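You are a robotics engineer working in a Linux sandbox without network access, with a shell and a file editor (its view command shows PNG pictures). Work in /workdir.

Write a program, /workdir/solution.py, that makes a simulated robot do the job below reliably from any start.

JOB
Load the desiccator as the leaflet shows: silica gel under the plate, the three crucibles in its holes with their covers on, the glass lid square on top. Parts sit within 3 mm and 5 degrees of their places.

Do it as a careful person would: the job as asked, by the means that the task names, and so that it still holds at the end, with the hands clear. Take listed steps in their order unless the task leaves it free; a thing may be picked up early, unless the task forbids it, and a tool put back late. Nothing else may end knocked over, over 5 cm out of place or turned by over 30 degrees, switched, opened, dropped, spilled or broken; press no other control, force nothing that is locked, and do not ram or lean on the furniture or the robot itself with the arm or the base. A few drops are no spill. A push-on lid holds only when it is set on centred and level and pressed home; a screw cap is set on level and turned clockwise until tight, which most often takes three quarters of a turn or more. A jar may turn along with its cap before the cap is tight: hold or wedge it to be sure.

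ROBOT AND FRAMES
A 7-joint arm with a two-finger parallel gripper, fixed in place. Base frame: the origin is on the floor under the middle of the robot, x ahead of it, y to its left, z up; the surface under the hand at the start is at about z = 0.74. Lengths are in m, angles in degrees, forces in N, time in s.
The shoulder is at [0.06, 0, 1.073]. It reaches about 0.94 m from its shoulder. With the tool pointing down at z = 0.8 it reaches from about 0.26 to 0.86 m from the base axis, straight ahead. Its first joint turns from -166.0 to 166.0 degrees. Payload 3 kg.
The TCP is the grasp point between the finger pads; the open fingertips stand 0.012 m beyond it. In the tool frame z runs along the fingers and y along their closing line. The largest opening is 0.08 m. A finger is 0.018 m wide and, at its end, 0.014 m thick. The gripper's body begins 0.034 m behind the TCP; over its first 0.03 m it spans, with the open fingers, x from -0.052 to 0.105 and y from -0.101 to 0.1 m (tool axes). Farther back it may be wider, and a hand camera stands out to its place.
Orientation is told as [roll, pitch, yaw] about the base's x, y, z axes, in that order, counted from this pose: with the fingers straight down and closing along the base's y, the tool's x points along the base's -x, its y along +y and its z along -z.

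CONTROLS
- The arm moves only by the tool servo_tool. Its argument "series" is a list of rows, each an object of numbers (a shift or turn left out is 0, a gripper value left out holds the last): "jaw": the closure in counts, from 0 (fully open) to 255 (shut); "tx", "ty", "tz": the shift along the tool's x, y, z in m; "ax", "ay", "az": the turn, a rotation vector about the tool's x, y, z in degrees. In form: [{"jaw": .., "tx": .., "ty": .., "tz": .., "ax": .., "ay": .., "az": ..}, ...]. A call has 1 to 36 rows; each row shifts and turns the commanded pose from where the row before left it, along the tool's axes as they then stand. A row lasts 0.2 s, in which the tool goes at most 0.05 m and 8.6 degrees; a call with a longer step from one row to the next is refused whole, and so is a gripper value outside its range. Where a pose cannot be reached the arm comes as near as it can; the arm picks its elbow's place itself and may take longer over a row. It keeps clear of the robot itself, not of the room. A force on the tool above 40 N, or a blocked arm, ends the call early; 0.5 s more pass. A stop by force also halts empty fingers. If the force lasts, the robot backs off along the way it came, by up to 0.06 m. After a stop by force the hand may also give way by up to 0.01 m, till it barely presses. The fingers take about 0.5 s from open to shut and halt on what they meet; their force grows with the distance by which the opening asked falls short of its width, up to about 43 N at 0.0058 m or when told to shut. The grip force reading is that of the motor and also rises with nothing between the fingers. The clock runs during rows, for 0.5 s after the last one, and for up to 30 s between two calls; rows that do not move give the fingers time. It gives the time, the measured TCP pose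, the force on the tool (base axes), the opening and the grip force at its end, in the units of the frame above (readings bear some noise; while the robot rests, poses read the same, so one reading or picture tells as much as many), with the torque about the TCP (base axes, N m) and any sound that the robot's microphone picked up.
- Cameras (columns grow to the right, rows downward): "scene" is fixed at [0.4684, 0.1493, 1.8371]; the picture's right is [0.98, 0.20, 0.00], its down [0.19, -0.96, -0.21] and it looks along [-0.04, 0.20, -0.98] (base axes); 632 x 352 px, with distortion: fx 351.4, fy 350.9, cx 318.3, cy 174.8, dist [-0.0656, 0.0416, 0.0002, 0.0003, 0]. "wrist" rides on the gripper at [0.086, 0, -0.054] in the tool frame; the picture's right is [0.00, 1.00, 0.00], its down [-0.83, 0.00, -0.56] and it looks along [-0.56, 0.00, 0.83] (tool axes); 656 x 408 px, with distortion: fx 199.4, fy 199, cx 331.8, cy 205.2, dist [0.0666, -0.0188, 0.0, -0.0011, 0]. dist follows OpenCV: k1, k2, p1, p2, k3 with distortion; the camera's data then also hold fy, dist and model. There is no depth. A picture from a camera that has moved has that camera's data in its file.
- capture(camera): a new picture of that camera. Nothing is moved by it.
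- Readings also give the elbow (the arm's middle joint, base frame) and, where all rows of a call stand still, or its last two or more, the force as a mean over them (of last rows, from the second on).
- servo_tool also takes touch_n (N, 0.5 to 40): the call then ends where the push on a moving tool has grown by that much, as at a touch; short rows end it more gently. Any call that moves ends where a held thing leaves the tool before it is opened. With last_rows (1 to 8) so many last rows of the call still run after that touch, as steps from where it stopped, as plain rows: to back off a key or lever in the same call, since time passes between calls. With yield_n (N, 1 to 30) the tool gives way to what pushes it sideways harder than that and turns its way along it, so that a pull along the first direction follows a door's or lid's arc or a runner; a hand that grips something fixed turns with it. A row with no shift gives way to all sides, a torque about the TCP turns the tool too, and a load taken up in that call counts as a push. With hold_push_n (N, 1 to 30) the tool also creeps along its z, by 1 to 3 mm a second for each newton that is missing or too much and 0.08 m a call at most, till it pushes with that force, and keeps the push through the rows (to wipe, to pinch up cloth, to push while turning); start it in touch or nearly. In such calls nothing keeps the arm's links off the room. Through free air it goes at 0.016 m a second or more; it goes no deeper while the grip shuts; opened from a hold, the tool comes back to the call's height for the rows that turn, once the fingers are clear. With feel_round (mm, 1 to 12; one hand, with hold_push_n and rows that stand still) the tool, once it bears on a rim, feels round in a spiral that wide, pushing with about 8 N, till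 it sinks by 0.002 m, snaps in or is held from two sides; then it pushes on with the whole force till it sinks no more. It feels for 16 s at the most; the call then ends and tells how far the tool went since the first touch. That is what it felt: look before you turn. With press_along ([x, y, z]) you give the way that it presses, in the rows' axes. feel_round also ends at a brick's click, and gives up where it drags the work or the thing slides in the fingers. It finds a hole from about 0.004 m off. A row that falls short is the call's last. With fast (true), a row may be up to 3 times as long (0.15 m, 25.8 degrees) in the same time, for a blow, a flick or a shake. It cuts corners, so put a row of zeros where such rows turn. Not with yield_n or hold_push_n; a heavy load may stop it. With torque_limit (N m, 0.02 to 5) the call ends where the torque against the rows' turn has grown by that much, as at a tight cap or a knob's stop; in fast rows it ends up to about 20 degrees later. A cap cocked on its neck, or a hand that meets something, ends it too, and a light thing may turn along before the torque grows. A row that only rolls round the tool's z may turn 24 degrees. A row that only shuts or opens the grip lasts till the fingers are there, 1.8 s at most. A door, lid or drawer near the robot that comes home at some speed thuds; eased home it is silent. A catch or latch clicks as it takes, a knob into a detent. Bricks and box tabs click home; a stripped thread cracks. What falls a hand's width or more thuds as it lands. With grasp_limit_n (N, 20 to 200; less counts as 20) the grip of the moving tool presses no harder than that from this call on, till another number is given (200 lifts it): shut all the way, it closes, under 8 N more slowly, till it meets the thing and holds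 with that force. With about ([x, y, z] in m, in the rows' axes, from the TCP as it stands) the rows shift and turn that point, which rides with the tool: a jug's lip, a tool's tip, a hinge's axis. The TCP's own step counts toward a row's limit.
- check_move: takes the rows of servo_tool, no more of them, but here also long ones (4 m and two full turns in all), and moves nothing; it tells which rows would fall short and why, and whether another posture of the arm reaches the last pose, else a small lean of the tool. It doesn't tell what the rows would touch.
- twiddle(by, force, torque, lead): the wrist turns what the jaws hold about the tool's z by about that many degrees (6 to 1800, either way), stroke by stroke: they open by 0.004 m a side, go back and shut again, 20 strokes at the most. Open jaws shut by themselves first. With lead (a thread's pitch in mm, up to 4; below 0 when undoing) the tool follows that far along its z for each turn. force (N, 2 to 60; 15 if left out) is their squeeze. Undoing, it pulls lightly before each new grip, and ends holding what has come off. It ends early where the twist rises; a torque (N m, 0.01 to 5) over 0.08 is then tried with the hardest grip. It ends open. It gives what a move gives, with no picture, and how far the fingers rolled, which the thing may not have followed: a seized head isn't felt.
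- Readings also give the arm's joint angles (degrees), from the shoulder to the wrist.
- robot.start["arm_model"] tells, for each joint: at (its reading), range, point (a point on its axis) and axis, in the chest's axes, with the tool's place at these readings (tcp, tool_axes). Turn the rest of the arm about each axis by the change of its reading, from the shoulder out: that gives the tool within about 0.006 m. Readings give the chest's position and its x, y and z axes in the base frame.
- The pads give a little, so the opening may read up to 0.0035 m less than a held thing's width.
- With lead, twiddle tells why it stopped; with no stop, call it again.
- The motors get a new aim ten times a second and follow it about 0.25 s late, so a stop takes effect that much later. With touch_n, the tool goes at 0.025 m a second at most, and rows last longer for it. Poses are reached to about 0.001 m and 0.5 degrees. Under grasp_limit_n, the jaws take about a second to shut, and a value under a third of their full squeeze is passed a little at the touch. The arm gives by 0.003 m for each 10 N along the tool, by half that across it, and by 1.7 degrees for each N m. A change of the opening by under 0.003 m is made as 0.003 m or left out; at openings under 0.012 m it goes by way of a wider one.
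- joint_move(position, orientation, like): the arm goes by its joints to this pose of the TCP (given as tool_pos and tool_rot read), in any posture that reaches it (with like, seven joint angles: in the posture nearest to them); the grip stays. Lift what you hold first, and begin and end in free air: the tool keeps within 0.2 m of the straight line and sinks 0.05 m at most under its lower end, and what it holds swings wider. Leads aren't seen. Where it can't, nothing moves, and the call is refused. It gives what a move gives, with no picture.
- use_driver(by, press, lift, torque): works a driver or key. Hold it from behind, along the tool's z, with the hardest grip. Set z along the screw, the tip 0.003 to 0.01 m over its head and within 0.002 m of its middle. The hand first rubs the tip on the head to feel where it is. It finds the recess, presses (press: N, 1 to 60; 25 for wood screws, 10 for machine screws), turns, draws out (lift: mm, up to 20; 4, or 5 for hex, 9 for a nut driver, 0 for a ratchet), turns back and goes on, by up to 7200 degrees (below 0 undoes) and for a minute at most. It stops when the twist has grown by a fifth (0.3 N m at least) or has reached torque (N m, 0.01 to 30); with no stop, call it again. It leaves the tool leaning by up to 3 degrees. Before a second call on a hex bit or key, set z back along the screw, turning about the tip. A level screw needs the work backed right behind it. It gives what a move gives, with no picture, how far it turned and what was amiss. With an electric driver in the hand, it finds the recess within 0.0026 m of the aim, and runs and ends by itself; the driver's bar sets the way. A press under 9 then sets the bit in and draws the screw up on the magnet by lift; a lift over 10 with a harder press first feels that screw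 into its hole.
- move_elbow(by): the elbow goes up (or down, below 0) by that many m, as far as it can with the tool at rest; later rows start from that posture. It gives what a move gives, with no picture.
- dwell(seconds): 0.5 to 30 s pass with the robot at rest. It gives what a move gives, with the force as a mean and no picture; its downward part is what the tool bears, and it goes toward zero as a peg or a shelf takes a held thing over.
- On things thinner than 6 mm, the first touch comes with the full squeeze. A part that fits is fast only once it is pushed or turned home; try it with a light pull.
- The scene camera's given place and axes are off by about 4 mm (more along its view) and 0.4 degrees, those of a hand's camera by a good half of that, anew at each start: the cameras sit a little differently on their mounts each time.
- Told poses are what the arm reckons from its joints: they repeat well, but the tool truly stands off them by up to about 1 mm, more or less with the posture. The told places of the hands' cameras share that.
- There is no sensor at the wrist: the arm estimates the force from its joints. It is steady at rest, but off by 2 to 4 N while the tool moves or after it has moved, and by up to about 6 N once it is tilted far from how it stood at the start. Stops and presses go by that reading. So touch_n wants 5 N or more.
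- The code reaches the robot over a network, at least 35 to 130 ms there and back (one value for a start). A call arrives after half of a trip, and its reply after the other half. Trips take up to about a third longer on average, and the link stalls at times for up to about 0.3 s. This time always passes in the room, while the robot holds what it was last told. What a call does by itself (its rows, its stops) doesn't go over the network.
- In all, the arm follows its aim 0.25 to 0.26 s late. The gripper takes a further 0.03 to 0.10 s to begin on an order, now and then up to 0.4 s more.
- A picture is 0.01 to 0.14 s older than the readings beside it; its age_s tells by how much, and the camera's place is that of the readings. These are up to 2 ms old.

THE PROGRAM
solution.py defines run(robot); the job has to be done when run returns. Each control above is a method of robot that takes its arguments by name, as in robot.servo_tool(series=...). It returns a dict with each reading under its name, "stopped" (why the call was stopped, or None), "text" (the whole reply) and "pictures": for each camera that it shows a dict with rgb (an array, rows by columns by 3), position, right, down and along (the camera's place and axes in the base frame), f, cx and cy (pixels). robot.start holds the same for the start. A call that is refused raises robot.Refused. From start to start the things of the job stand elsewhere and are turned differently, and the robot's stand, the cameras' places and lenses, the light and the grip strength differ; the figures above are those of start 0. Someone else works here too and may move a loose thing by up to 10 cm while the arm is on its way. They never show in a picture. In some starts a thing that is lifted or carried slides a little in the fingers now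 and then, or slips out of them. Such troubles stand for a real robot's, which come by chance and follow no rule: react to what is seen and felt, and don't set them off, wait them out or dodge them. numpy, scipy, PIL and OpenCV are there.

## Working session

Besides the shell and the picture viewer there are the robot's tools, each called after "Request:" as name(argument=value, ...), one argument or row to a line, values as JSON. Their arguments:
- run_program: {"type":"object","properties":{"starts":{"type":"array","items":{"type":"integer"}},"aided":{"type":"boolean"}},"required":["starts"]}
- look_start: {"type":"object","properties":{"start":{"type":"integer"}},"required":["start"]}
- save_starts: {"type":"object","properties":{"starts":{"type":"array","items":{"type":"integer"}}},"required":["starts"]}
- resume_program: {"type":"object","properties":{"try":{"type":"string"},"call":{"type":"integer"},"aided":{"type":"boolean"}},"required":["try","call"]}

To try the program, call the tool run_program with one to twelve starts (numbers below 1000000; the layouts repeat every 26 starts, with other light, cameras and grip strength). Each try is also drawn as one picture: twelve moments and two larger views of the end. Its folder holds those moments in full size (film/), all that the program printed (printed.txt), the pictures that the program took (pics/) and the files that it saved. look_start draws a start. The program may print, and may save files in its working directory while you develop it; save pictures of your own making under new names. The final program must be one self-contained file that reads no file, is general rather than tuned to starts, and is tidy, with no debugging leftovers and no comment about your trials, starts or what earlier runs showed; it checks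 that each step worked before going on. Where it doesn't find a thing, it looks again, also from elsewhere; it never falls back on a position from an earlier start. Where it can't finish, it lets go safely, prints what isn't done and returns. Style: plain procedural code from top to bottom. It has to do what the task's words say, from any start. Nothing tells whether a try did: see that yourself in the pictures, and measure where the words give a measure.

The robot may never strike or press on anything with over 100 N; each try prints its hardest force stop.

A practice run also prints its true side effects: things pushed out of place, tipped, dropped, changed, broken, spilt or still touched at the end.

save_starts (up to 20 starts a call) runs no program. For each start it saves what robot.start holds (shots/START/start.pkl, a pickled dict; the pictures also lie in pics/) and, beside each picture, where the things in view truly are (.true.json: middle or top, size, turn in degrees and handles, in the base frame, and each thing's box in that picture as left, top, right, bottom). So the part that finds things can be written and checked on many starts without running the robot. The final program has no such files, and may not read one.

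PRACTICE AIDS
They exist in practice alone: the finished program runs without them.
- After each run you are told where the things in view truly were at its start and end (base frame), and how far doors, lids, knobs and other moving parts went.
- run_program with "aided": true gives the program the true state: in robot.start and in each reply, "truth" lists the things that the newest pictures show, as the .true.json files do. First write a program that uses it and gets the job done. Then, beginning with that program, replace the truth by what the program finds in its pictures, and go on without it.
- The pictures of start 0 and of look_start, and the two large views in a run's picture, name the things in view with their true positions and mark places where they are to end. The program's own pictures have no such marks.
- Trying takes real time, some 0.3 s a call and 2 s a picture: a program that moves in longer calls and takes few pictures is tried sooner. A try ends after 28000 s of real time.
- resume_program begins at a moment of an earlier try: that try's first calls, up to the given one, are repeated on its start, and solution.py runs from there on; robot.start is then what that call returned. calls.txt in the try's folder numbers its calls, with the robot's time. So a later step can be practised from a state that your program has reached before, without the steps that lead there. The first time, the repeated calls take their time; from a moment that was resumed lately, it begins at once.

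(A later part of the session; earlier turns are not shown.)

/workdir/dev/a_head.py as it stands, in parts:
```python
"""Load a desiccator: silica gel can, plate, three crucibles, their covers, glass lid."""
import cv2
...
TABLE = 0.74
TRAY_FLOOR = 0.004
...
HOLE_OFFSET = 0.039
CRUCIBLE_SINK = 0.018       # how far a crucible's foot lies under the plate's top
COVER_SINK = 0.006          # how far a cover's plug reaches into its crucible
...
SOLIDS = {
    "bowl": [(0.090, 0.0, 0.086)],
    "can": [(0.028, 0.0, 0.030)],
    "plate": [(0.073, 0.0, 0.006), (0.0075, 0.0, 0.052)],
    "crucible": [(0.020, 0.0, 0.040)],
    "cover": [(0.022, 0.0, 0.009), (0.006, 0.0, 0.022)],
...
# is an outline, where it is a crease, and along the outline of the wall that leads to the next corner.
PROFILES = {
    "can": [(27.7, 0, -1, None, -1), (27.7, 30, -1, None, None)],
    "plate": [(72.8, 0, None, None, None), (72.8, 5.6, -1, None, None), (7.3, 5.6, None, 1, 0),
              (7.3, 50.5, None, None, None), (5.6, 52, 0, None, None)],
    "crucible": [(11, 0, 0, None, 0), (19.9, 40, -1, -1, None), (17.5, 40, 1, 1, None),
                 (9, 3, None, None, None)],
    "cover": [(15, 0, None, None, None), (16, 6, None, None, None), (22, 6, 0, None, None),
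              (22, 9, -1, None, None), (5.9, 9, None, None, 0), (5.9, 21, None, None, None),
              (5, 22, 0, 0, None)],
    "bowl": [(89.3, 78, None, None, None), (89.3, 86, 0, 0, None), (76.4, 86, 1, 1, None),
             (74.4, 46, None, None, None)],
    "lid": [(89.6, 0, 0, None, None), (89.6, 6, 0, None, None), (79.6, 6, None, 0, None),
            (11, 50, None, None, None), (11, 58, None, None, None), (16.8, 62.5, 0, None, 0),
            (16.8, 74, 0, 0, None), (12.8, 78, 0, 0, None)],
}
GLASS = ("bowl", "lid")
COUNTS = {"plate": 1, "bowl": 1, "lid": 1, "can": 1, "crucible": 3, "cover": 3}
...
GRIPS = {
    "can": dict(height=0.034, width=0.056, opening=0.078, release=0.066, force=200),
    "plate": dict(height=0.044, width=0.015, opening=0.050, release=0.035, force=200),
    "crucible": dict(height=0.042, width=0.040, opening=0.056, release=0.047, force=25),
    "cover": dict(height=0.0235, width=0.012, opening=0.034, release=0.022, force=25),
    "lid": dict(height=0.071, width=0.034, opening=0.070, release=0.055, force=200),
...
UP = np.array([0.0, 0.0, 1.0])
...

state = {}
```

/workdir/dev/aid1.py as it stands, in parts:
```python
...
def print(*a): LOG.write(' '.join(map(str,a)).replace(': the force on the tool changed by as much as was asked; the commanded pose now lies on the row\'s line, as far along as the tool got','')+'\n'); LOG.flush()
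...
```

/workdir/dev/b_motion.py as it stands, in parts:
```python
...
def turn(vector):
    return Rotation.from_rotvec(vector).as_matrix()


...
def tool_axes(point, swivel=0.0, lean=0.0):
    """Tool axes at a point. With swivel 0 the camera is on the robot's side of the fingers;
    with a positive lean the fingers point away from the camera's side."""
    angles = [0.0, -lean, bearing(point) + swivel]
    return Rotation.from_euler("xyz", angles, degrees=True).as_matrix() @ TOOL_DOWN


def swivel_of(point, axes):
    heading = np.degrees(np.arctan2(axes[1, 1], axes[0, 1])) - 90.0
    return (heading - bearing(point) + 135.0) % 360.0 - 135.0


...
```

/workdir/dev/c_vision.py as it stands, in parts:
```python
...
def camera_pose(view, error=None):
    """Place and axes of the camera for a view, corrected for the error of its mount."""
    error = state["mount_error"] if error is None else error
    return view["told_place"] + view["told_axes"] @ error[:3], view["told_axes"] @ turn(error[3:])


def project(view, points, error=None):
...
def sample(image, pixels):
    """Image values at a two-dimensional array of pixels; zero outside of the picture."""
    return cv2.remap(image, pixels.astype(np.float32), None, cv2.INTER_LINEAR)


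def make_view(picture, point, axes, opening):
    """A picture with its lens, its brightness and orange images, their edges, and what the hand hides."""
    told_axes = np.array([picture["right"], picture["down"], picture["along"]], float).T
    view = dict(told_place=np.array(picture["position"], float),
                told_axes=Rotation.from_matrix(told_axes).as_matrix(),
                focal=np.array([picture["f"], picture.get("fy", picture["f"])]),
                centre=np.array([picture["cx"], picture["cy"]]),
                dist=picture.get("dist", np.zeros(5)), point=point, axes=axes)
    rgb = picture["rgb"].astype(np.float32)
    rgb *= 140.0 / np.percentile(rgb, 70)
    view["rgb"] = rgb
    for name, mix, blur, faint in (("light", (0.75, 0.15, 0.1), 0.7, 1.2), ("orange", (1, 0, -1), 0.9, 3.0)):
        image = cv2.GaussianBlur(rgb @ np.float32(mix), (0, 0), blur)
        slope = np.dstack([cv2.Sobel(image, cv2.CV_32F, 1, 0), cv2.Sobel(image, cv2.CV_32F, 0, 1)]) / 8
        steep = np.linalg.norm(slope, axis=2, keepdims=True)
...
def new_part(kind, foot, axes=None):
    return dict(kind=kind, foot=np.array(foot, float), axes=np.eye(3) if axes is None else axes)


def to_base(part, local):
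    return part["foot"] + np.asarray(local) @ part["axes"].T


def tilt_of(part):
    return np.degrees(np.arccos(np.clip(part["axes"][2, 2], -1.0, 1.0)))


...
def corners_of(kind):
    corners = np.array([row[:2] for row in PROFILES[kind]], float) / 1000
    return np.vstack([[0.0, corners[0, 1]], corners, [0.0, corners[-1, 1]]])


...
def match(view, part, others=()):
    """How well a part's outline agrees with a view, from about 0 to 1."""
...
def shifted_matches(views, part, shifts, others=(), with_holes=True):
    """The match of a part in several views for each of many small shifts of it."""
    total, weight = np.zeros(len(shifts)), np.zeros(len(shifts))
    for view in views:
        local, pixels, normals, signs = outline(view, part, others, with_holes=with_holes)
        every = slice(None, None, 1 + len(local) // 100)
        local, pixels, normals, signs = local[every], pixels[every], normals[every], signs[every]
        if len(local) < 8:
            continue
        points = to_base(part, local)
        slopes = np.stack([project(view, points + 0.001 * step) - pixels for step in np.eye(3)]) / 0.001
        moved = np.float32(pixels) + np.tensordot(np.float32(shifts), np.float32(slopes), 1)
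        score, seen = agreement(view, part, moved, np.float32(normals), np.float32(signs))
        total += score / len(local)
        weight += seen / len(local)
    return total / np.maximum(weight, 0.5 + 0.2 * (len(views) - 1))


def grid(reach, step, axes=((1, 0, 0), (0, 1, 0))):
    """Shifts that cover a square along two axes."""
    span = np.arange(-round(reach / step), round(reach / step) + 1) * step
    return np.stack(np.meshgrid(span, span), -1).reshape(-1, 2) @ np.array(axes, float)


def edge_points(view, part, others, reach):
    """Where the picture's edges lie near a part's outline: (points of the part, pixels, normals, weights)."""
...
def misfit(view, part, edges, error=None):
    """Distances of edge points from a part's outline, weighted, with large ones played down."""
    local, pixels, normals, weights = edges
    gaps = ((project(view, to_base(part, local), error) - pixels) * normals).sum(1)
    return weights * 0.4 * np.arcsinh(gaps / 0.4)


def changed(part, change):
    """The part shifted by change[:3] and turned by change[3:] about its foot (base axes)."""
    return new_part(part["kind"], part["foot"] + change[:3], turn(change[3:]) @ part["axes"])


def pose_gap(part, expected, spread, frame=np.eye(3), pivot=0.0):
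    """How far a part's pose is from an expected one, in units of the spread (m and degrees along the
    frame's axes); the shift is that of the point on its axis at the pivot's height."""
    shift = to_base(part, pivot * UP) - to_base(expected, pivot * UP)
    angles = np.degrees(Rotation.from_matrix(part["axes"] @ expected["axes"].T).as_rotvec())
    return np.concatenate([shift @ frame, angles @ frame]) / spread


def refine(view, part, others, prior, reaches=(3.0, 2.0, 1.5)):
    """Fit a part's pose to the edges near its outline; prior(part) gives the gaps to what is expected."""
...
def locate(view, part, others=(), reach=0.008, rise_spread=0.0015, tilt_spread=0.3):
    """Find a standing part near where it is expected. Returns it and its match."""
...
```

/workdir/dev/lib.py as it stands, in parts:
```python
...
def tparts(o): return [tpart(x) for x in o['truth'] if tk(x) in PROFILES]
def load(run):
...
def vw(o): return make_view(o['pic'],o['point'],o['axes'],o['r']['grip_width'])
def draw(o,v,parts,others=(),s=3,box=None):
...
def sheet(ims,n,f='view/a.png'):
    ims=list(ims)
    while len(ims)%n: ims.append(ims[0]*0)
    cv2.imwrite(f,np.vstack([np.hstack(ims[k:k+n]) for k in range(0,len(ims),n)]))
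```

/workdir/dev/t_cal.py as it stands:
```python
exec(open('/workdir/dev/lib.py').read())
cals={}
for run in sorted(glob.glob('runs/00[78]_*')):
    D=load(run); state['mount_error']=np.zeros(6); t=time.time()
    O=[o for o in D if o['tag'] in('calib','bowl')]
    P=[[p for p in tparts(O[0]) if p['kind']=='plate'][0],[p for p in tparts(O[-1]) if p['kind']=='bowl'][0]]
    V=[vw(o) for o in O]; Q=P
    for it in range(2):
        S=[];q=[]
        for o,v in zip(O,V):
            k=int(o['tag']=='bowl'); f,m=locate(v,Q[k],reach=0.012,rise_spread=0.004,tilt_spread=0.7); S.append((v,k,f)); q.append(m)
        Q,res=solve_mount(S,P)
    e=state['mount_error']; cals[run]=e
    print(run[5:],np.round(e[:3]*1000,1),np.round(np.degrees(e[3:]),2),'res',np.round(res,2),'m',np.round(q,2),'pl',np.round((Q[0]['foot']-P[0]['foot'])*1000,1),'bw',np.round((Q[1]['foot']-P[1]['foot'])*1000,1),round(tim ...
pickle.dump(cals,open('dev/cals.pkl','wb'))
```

```bash
cd /workdir; sed -i 's/(72.8, 5.6, -1/(72.8, 5, -1/; s/(7.3, 5.6, None/(7.3, 5, None/; s/^PLATE_TOP = .*/PLATE_TOP = 0.005/; s/^CRUCIBLE_SINK = 0.018 /CRUCIBLE_SINK = 0.017 /' dev/a_head.py; sed -i 's/centre=np.array(\[picture\["cx"\], picture\["cy"\]\]),/centre=np.array([picture["cx"], picture["cy"]]) - 0.5,/' dev/c_vision.py; python3 dev/t_cal.py | cut -c1-60,140-220 | head -4
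cat > dev/t_loc.py <<'E'
exec(open('/workdir/dev/lib.py').read())
import collections
cals=pickle.load(open('dev/cals.pkl','rb')); E=collections.defaultdict(list); ims={}
rng=np.random.default_rng(0)
for run in cals:
    D=load(run); state['mount_error']=cals[run]
    for o in D:
        w=o['tag'].split()
        if len(w)<2 or w[1] not in('hover','down','after'): continue
        k=w[0].rstrip('012').replace('stage','can'); T=tparts(o); c=[p for p in T if p['kind']==k]
        if not c: continue
        t=min(c,key=lambda p:np.linalg.norm(p['foot'][:2]-o['point'][:2]))
        if t['tilt']>10 or np.linalg.norm(t['foot'][:2]-o['point'][:2])>0.02: continue
        v=vw(o); g=new_part(k,t['foot']+[*rng.uniform(-.004,.004,2),0],t['axes'])
        f,m=locate(v,g,[p for p in T if p is not t],rise_spread=0.004,tilt_spread=6)
        if t['tilt']>2: print(run[5:],o['tag'],t['tilt'],round(tilt_of(f),1),round(m,2),end=' | '); continue
        h=SOLIDS[k][-1][2]/2
        e=(to_base(f,UP*h)-to_base(t,UP*h))*1000; A=tool_axes(o['point'],swivel_of(o['point'],o['axes']))
        ta=np.degrees(f['axes'][:,2]@A)
        E[k,w[1]].append([*(e@A)[:2],e[2],ta[0],ta[1],m])
        if run.endswith('start15') and w[1]!='down': ims[k,w[1]]=draw(o,v,[f],T,s=3 if k in('can','cover','crucible') else 1.5,box=310)
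print()
np.set_printoptions(precision=2,suppress=True,linewidth=200)
for k,e in sorted(E.items()): e=np.array(e); print(k,len(e),'mean',e.mean(0),'sd',e.std(0)[:5],'minmatch %.2f'%e[:,5].min())
sheet(ims.values(),5)
E
python3 dev/t_loc.py
```

```text
007_start0 [-0.6  0.5  2.9] [0.13 0.19 0.01] res [0.15 0.19 0.5 0.  0. ] 0.9
008_start10 [-0.6 -3.   4.8] [-0.01  0.09 -0.3 ] res [0.1  0bw [ 0.3 -0.3  0. ] 0.9
008_start11 [-0.4 -0.7  0. ] [-0.23  0.31 -0.32] res [0.1  0bw [-0.5 -1.   0. ] 0.8
008_start14 [1.5 0.6 0.9] [-0.11 -0.03  0.06] res [0.12 0.23[-0.9  0.1 -0. ] 0.9
007_start0 cover0 hover 7 4.4 0.86 | 007_start0 cover0 down 7 3.8 0.77 | 008_start10 stage after 8 7.8 0.9 | 008_start10 can hover 8 7.8 0.92 | 008_start10 can down 8 7.6 0.85 | 008_start10 crucible0 after 8 7.9 0.93 | 008_start10 crucible2 after 5 5.3 0.96 | 008_start10 cover0 after 9 11.8 0.79 | 008_start10 cover2 after 6 7.7 0.71 | 008_start11 stage after 8 7.5 0.9 | 008_start11 can hover 8 8.0 0.91 | 008_start11 can down 8 7.4 0.83 | 008_start15 stage after 8 7.2 0.94 | 008_start15 can hover 8 7.9 0.95 | 008_start15 can down 8 7.4 0.89 | 008_start15 crucible0 after 7 7.9 0.96 | 008_start15 crucible1 after 4 4.5 0.96 | 008_start15 crucible2 after 3 2.8 0.94 | 008_start15 cover0 hover 7 4.2 0.82 | 008_start15 cover0 down 7 3.4 0.79 | 008_start15 cover0 after 9 6.3 0.79 | 008_start21 cover0 hover 8 5.2 0.86 | 008_start21 cover0 down 8 4.3 0.73 | 008_start21 cover0 hover 8 5.6 0.87 | 008_start21 cover0 down 8 4.1 0.74 | 008_start3 stage after 8 7.4 0.93 | 008_start3 can hover 8 7.8 0.94 | 008_start3 can down 8 7.6 0.89 | 008_start3 plate after 7 7.0 0.98 | 008_start3 crucible0 after 5 4.2 0.81 | 008_start3 cover0 hover 7 5.5 0.85 | 008_start3 cover0 down 7 5.7 0.84 | 008_start3 cover0 after 3 0.8 0.55 |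 008_start3 cover2 after 5 7.9 0.69 | 008_start7 stage after 8 7.7 0.92 | 008_start7 can hover 8 8.1 0.96 | 008_start7 can down 8 7.7 0.92 | 008_start7 crucible0 after 6 5.7 0.9 | 008_start7 crucible1 after 3 2.9 0.86 | 008_start7 cover0 after 6 4.1 0.79 | 008_start7 cover1 after 5 5.6 0.62 | 008_start7 cover2 after 3 6.2 0.68 | 
('can', 'after') 3 mean [ 0.39  0.05 -0.56  1.68 -0.08  0.96] sd [0.47 0.72 0.05 0.19 0.18] minmatch 0.95
('can', 'down') 8 mean [-0.6  -0.14 -0.86 -0.3   0.01  0.82] sd [0.59 0.28 0.35 0.58 0.27] minmatch 0.69
('can', 'hover') 8 mean [-0.51 -0.16 -1.2  -0.31 -0.09  0.92] sd [0.57 0.25 0.13 0.57 0.32] minmatch 0.88
('cover', 'after') 24 mean [-0.94  0.1  -1.9  -2.58  0.18  0.77] sd [0.67 0.54 0.5  0.93 0.7 ] minmatch 0.55
('cover', 'down') 29 mean [ 2.14 -0.04  0.52 -0.9  -0.18  0.79] sd [3.49 0.51 2.44 1.07 0.44] minmatch 0.30
('cover', 'hover') 29 mean [-0.95  0.05 -1.59 -2.1   0.    0.86] sd [0.77 0.46 0.46 0.45 0.2 ] minmatch 0.80
('crucible', 'after') 24 mean [ 0.53 -0.14  0.37  0.24  0.1   0.91] sd [0.57 0.64 0.29 0.35 0.73] minmatch 0.76
('crucible', 'down') 34 mean [-0.37 -0.01 -0.41  0.72  0.1   0.88] sd [0.75 0.45 0.23 0.22 0.16] minmatch 0.72
('crucible', 'hover') 34 mean [-0.51  0.09 -0.3   1.35 -0.1   0.95] sd [0.69 0.38 0.22 0.21 0.16] minmatch 0.88
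('lid', 'after') 11 mean [0.19 0.04 0.28 0.4  0.05 0.65] sd [0.8  0.49 0.17 0.13 0.08] minmatch 0.53
('lid', 'down') 12 mean [ 0.29 -0.16 -0.11  0.23  0.02  0.78] sd [0.57 0.66 0.15 0.08 0.08] minmatch 0.65
('lid', 'hover') 12 mean [ 0.42 -0.18  0.45  0.17  0.01  0.83] sd [0.59 0.63 0.27 0.06 0.07] minmatch 0.71
('plate', 'after') 8 mean [-0.79  0.07 -0.76  0.13  0.05  0.97] sd [0.76 0.69 0.26 0.1  0.11] minmatch 0.94
('plate', 'down') 11 mean [-0.12 -0.   -0.05  0.04 -0.    0.95] sd [0.72 0.51 0.15 0.07 0.12] minmatch 0.94
('plate', 'hover') 11 mean [-0.04 -0.04 -0.1  -0.12 -0.04  0.97] sd [0.76 0.33 0.17 0.08 0.12] minmatch 0.96
```

View /workdir/view/a.png

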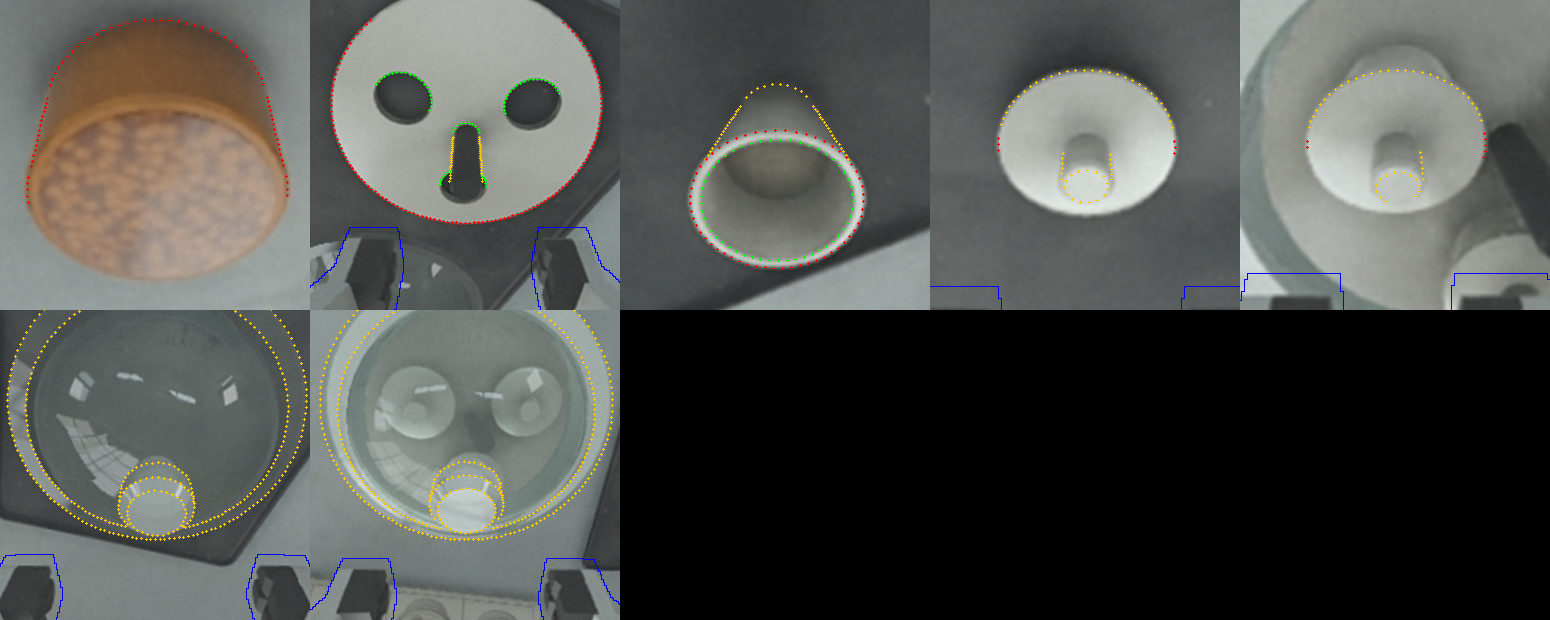

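```bash
cd /workdir; python3 - <<'E'
s=open('dev/a_head.py').read()
s=s.replace("(22, 6, 0, None, None),\n              (22, 9, -1, None, None)","(22, 6, None, None, None),\n              (22, 9, -1, -1, None)")
open('dev/a_head.py','w').write(s)
E
cat > dev/t_dim.py <<'E'
exec(open('/workdir/dev/lib.py').read())
import collections
cals=pickle.load(open('dev/cals.pkl','rb')); S=collections.defaultdict(list)
for run in list(cals)[:9]:
    D=load(run); state['mount_error']=cals[run]
    for o in D:
        w=o['tag'].split()
        if len(w)<2 or w[1] not in('hover','down') : continue
        k=w[0].rstrip('012').replace('stage','can'); T=tparts(o); c=[p for p in T if p['kind']==k]
        if not c or w[0][-1] in '02': continue
        t=min(c,key=lambda p:np.linalg.norm(p['foot'][:2]-o['point'][:2]))
        if t['tilt']>0: continue
        v=vw(o); f,m=locate(v,t,T,reach=0.003,rise_spread=0.0002,tilt_spread=0.02)
        e=edge_points(v,f,[p for p in T if p is not t],2.5)
        v={a:v[a] for a in ('told_place','told_axes','focal','centre','dist')}
        S[k].append((v,f,e,cals[run]))
for k,L in S.items():
    C=corners_of(k)[1:-1]; n=len(C)
    W=[]
    for v,f,e,cal in L:
        r=np.hypot(e[0][:,0],e[0][:,1]); z=e[0][:,2]; w=np.zeros((len(r),n))
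        for j in range(n): w[:,j]=(np.abs(r-C[j,0])<1e-5)&(np.abs(z-C[j,1])<1e-5)
        for j in range(n-1):
            if C[j+1,1]>C[j,1]:
                s=(z-C[j,1])/(C[j+1,1]-C[j,1]); on=(s>0.01)&(s<0.99)&(np.abs(r-C[j,0]-s*(C[j+1,0]-C[j,0]))<1e-5)
                w[on,j]=1-s[on]; w[on,j+1]=s[on]
        W.append(w)
    def res(x):
        d=x[:2*n].reshape(n,2); out=[x[:2*n]/0.003]
        for i,((v,f,e,cal),w) in enumerate(zip(L,W)):
            dd=w@d; rad=e[0]*[1,1,0]; rad/=np.linalg.norm(rad,axis=1)[:,None]
            sh=x[2*n+3*i:2*n+3*i+3]
            out+= [misfit(v,changed(f,np.r_[sh,0,0,0]),(e[0]+rad*dd[:,:1]+UP*dd[:,1:],)+e[1:],cal),sh/[.0005,.0005,.0003]]
        return np.concatenate(out)
    x=least_squares(res,np.zeros(2*n+3*len(L)),x_scale=1e-3).x
    print(k,len(L),[(round(a,1),round(b,1),int(c)) for (a,b),c in zip(((C+x[:2*n].reshape(n,2))*1000).tolist(),sum(w.sum(0) for w in W))])
E
python3 dev/t_dim.py
```

```text
can 14 [(27.6, 1.0, 775), (27.5, 29.7, 1113)]
plate 18 [(72.8, 0.0, 0), (72.9, 4.6, 1921), (6.7, 5.3, 568), (7.0, 50.5, 359), (6.0, 51.4, 61)]
crucible 18 [(10.2, -0.2, 564), (19.9, 40.0, 1555), (17.7, 39.9, 1080), (9.0, 3.0, 0)]
cover 18 [(15.0, 0.0, 0), (16.0, 6.0, 0), (22.0, 6.0, 0), (21.8, 8.9, 1135), (5.6, 8.9, 126), (6.2, 21.0, 126), (5.4, 22.7, 328)]
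lid 20 [(89.6, 0.0, 0), (89.6, 6.1, 2677), (79.5, 6.2, 2624), (11.0, 50.0, 0), (11.0, 58.0, 0), (16.8, 61.8, 490), (16.9, 73.9, 848), (12.9, 77.9, 660)]
```

```bash
cd /workdir; python3 - <<'E'
s=open('dev/a_head.py').read()
a=s.index('PROFILES = {'); b=s.index('GLASS =')
s=s[:a]+'''PROFILES = {
    "can": [(27.6, 0.8, -1, None, -1), (27.6, 29.7, -1, None, None)],
    "plate": [(72.9, 0, None, None, None), (72.9, 4.7, -1, None, None), (7, 4.7, None, 1, 0),
              (7, 50.5, None, None, None), (6, 51.5, 0, None, None)],
    "crucible": [(10.2, 0, 0, None, 0), (19.9, 40, -1, -1, None), (17.7, 40, 1, 1, None),
                 (8, 3, None, None, None)],
    "cover": [(15, 0, None, None, None), (16, 6, None, None, None), (21.8, 6, None, None, None),
              (21.8, 8.9, -1, -1, None), (6, 8.9, None, None, 0), (6, 21.2, None, None, None),
              (5.3, 22.4, 0, 0, None)],
    "bowl": [(89.3, 78, None, None, None), (89.3, 86, 0, 0, None), (76.4, 86, 1, 1, None),
             (74.4, 46, None, None, None)],
    "lid": [(89.6, 0, 0, None, None), (89.6, 6.1, 0, None, None), (79.5, 6.1, None, 0, None),
            (11, 50, None, None, None), (11, 58, None, None, None), (16.8, 62, 0, None, 0),
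            (16.8, 74, 0, 0, None), (12.9, 78, 0, 0, None)],
}
'''+s[b:]
open('dev/a_head.py','w').write(s)
s=open('dev/c_vision.py').read()
s=s.replace('''        moved = np.float32(pixels) + np.tensordot(np.float32(shifts), np.float32(slopes), 1)
''','''        moved = np.float32(pixels) + np.tensordot(np.float32(shifts), np.float32(slopes), 1)
        moved += np.float32(project(view, points[0] + shifts) - moved[:, 0])[:, None]
''')
open('dev/c_vision.py','w').write(s)
E
cat >> dev/d_find.py <<'E'

def footprint(part):
    return SOLIDS[part["kind"]][0][0]


def overlaps(part, others):
    """Whether a part would stand where one of the others does."""
    return any(np.linalg.norm(part["foot"][:2] - other["foot"][:2]) < footprint(part) + footprint(other) - 0.006
               for other in others)


def search(views, kind, tiles, others):
    """Upright parts of a kind on the table within square tiles, as (match, part), the best first."""
    shifts = grid(TILE / 2, 0.0025)
    side = int(round(np.sqrt(len(shifts))))
    found = []
    for tile in tiles:
        part = new_part(kind, [tile[0], tile[1], TABLE + (0.0 if kind == "bowl" else TRAY_FLOOR * 0.75)])
        scores = shifted_matches(views, part, shifts, with_holes=False).reshape(side, side)
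        peaks = (scores >= cv2.dilate(scores, np.ones((9, 9)))) & (scores > 0.2)
        found += [(scores.flat[k], new_part(kind, part["foot"] + shifts[k])) for k in np.flatnonzero(peaks)]
    chosen = []
    for score, part in sorted(found, key=lambda entry: -entry[0]):
        if not overlaps(part, list(others) + [entry[1] for entry in chosen]):
            chosen.append((score, part))
    return chosen


def tiles_seen(views):
    """Middles of the tiles of the table's plane that are in some view and about within reach."""
    tiles = state["shoulder"] * [1, 1, 0] + TABLE * UP + grid(1.0, TILE)
    distance = np.linalg.norm(tiles[:, :2] - state["shoulder"][:2], axis=1)
    tiles = tiles[(distance > 0.3) & (distance < 1.02)]
    seen = np.zeros(len(tiles), bool)
    for view in views:
        eye, axes = camera_pose(view)
        ahead = (tiles - eye) @ axes[:, 2] > 0.5 * np.linalg.norm(tiles - eye, axis=1)
        seen |= ahead & (sample(view["free"], project(view, tiles)[None])[0] > 0.5)
    return tiles[seen]


def held_pose(view, expected, others=()):
    """The pose of a part in the fingers, which may have slid or swung a little. Returns it and its match."""
    axes = view["axes"]
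    pivot = float((view["point"] - expected["foot"]) @ expected["axes"][:, 2])
    shifts = grid(0.010, 0.001, (axes[:, 0], axes[:, 2]))
    costs = (np.linalg.norm(shifts, axis=1) / 0.010) ** 2 * 0.06
    trials = []
    for angle in np.arange(-20, 21, 4):
        swing = turn(axes[:, 1] * np.radians(angle))
        part = new_part(expected["kind"], view["point"] + swing @ (expected["foot"] - view["point"]),
                        swing @ expected["axes"])
        scores = shifted_matches([view], part, shifts, others) - costs - 0.06 * (angle / 20) ** 2
        trials.append((scores.max(), new_part(part["kind"], part["foot"] + shifts[np.argmax(scores)], part["axes"])))
    spread = np.array([0.003, 0.001, 0.003, 3.0, 8.0, 10.0])
    found = refine(view, max(trials, key=lambda trial: trial[0])[1], others,
                   lambda trial: pose_gap(trial, expected, spread, axes, pivot))
    return found, match(view, found, others)

E
sed -i 's/^state = {}/TILE = 0.1                  # side of the squares in which the table is searched\n\nstate = {}/' dev/a_head.py
python3 dev/t_cal.py >/dev/null
cat > dev/t_sur.py <<'E'
exec(open('/workdir/dev/lib.py').read())
cals=pickle.load(open('dev/cals.pkl','rb'))
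for run in cals:
    D=load(run); t0=time.time(); O=[o for o in D if o['tag']=='survey']; T=sum([tparts(o) for o in O],[]); got=[]; out=[]
    for k,n in COUNTS.items():
        state['mount_error']=np.zeros(6) if k in('plate','bowl') else cals[run]
        V=[vw(o) for o in O]; tl=tiles_seen(V)
        c=search(V,k,tl,got); got+=[p for _,p in c[:n]]
        out.append(k[:3]+' '+' '.join('%.2f(%d)'%(s,1000*min([np.linalg.norm(p['foot'][:2]-t['foot'][:2]) for t in T if t['kind']==k]+[9])) for s,p in c[:n])+' /%.2f'%(c[n][0] if len(c)>n else 0))
    print(run[9:],' '.join(out),len(tl),round(time.time()-t0))
E
python3 dev/t_sur.py
cat > dev/t_held.py <<'E'
exec(open('/workdir/dev/lib.py').read())
import collections
cals=pickle.load(open('dev/cals.pkl','rb')); E=collections.defaultdict(list); t0=time.time()
rng=np.random.default_rng(0)
for run in cals:
    D=load(run); state['mount_error']=cals[run]
    for o in D:
        w=o['tag'].split()
        if len(w)<2 or w[1] not in('lifted','over','near') or w[0][-1] in '2': continue
        k=w[0].rstrip('012').replace('stage','can'); T=tparts(o); c=[p for p in T if p['kind']==k]
        if not c: continue
        t=min(c,key=lambda p:np.linalg.norm(p['foot']-o['point']))
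        if t['tilt']>2 or np.linalg.norm(t['foot']-o['point'])>GRIPS[k]['height']+0.01: continue
        v=vw(o); g=new_part(k,t['foot']+o['axes']@(rng.uniform(-.004,.004,3)*[1,0,1]),t['axes'])
        f,m=held_pose(v,g)
        h=SOLIDS[k][-1][2]/2
        e=(to_base(f,UP*h)-to_base(t,UP*h))*1000; A=tool_axes(o['point'],swivel_of(o['point'],o['axes']))
        ta=np.degrees(f['axes'][:,2]@A)
        E[k,w[1]].append([*(e@A)[:2],e[2],ta[0],ta[1],m])
np.set_printoptions(precision=2,suppress=True,linewidth=200)
for k,e in sorted(E.items()): e=np.array(e); print(k,len(e),'mean',e.mean(0),'sd',e.std(0)[:5],'minmatch %.2f'%e[:,5].min())
print(time.time()-t0)
E
python3 dev/t_held.py
```

```text
start0 pla 0.98(3) /0.37 bow 0.75(1) /0.32 lid 0.67(1) /0.40 can 0.93(3) /0.27 cru 0.57(0) 0.52(1) 0.48(0) /0.29 cov 0.69(1) 0.68(1) 0.64(1) /0.58 125 9
start10 pla 0.85(2) /0.32 bow 0.63(4) /0.20 lid 0.63(1) /0.25 can 0.88(4) /0.22 cru 0.54(1) 0.52(0) 0.51(1) /0.28 cov 0.73(1) 0.71(2) 0.69(1) /0.43 125 9
start11 pla 0.96(4) /0.38 bow 0.90(3) /0.28 lid 0.52(2) /0.30 can 0.89(1) /0.00 cru 0.59(2) 0.57(1) 0.52(0) /0.29 cov 0.70(1) 0.66(0) 0.65(1) /0.49 126 9
start14 pla 0.96(1) /0.38 bow 0.94(1) /0.42 lid 0.65(2) /0.30 can 0.94(1) /0.27 cru 0.66(1) 0.63(1) 0.55(2) /0.24 cov 0.71(1) 0.70(0) 0.62(2) /0.56 127 10
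start15 pla 0.99(2) /0.38 bow 0.71(1) /0.38 lid 0.56(1) /0.32 can 0.95(4) /0.22 cru 0.62(1) 0.58(2) 0.57(0) /0.29 cov 0.66(2) 0.66(0) 0.61(1) /0.52 126 10
start19 pla 0.97(4) /0.36 bow 0.78(3) /0.34 lid 0.60(2) /0.28 can 0.94(2) /0.24 cru 0.59(0) 0.58(1) 0.50(2) /0.27 cov 0.65(1) 0.65(1) 0.54(320) /0.46 126 9
start21 pla 0.97(4) /0.39 bow 0.95(2) /0.28 lid 0.59(1) /0.32 can 0.88(8) /0.22 cru 0.51(0) 0.47(1) 0.47(2) /0.28 cov 0.71(1) 0.67(2) 0.65(359) /0.58 126 9
start23 pla 0.98(1) /0.38 bow 0.92(1) /0.27 lid 0.66(2) /0.31 can 0.94(3) /0.22 cru 0.59(1) 0.57(0) 0.53(1) /0.27 cov 0.63(0) 0.59(1) 0.53(248) /0.50 126 9
start3 pla 0.98(0) /0.38 bow 0.81(2) /0.34 lid 0.72(1) /0.31 can 0.94(1) /0.22 cru 0.42(1) 0.37(2) 0.28(442) /0.27 cov 0.68(1) 0.66(3) 0.58(0) /0.41 126 9
start7 pla 0.97(7) /0.40 bow 0.90(2) /0.21 lid 0.65(1) /0.27 can 0.96(3) /0.22 cru 0.57(1) 0.54(2) 0.52(2) /0.27 cov 0.72(1) 0.69(2) 0.69(2) /0.58 127 9
start8 pla 0.95(7) /0.33 bow 0.85(2) /0.31 lid 0.58(2) /0.29 can 0.90(7) /0.22 cru 0.57(2) 0.52(1) 0.49(2) /0.32 cov 0.69(2) 0.67(1) 0.65(472) /0.63 126 8
('can', 'lifted') 8 mean [ 0.5  -0.26 -0.3  -0.02 -0.01  0.81] sd [0.69 0.48 0.38 0.14 0.23] minmatch 0.57
('can', 'near') 8 mean [ 0.52 -0.02 -0.28 -0.07 -0.11  0.82] sd [0.63 0.44 0.19 0.43 0.38] minmatch 0.69
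('can', 'over') 8 mean [ 0.76 -0.12  0.25 -0.1   0.38  0.73] sd [0.7  0.39 0.77 0.85 0.41] minmatch 0.52
('cover', 'lifted') 18 mean [ 3.77 -0.07  1.8   4.9   0.49  0.71] sd [2.31 0.42 1.09 3.86 1.13] minmatch 0.03
('cover', 'near') 18 mean [ 4.45  0.12  1.78  2.04 -1.29  0.54] sd [1.63 0.38 1.84 3.76 1.14] minmatch -0.20
('cover', 'over') 18 mean [ 4.49  0.21  1.66  2.13 -1.51  0.48] sd [1.46 0.49 2.66 5.06 2.21] minmatch 0.17
('crucible', 'lifted') 23 mean [ 0.82  0.09  0.16 -0.09 -0.1   0.86] sd [0.68 0.32 0.37 0.22 0.3 ] minmatch 0.48
('crucible', 'near') 22 mean [ 1.67 -0.11  0.75 -0.44 -0.12  0.63] sd [1.59 0.47 0.81 0.44 0.42] minmatch 0.42
('crucible', 'over') 22 mean [ 1.61  0.1   0.64 -0.32 -0.35  0.69] sd [0.75 0.58 0.53 0.86 0.6 ] minmatch 0.45
('lid', 'lifted') 11 mean [ 0.6  -0.14 -0.16  0.54 -0.03  0.64] sd [1.01 0.65 0.39 1.31 0.15] minmatch 0.41
('lid', 'near') 11 mean [ 0.26 -0.21 -0.27  0.02 -0.1   0.59] sd [0.75 0.44 0.24 0.33 0.18] minmatch 0.41
('lid', 'over') 11 mean [ 0.18 -0.05 -0.01  0.01  0.06  0.59] sd [0.62 0.44 0.51 0.33 0.25] minmatch 0.40
('plate', 'lifted') 11 mean [ 0.03  0.18 -0.04 -0.09  0.01  0.96] sd [0.64 0.45 0.23 0.09 0.11] minmatch 0.87
('plate', 'near') 11 mean [ 0.16  0.01  0.13  0.77 -0.1   0.76] sd [0.61 0.48 0.96 1.04 0.25] minmatch 0.56
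('plate', 'over') 11 mean [-0.29 -0.13  0.05  0.23  0.12  0.79] sd [0.55 0.48 0.36 0.18 0.21] minmatch 0.74
21.56919503211975
```

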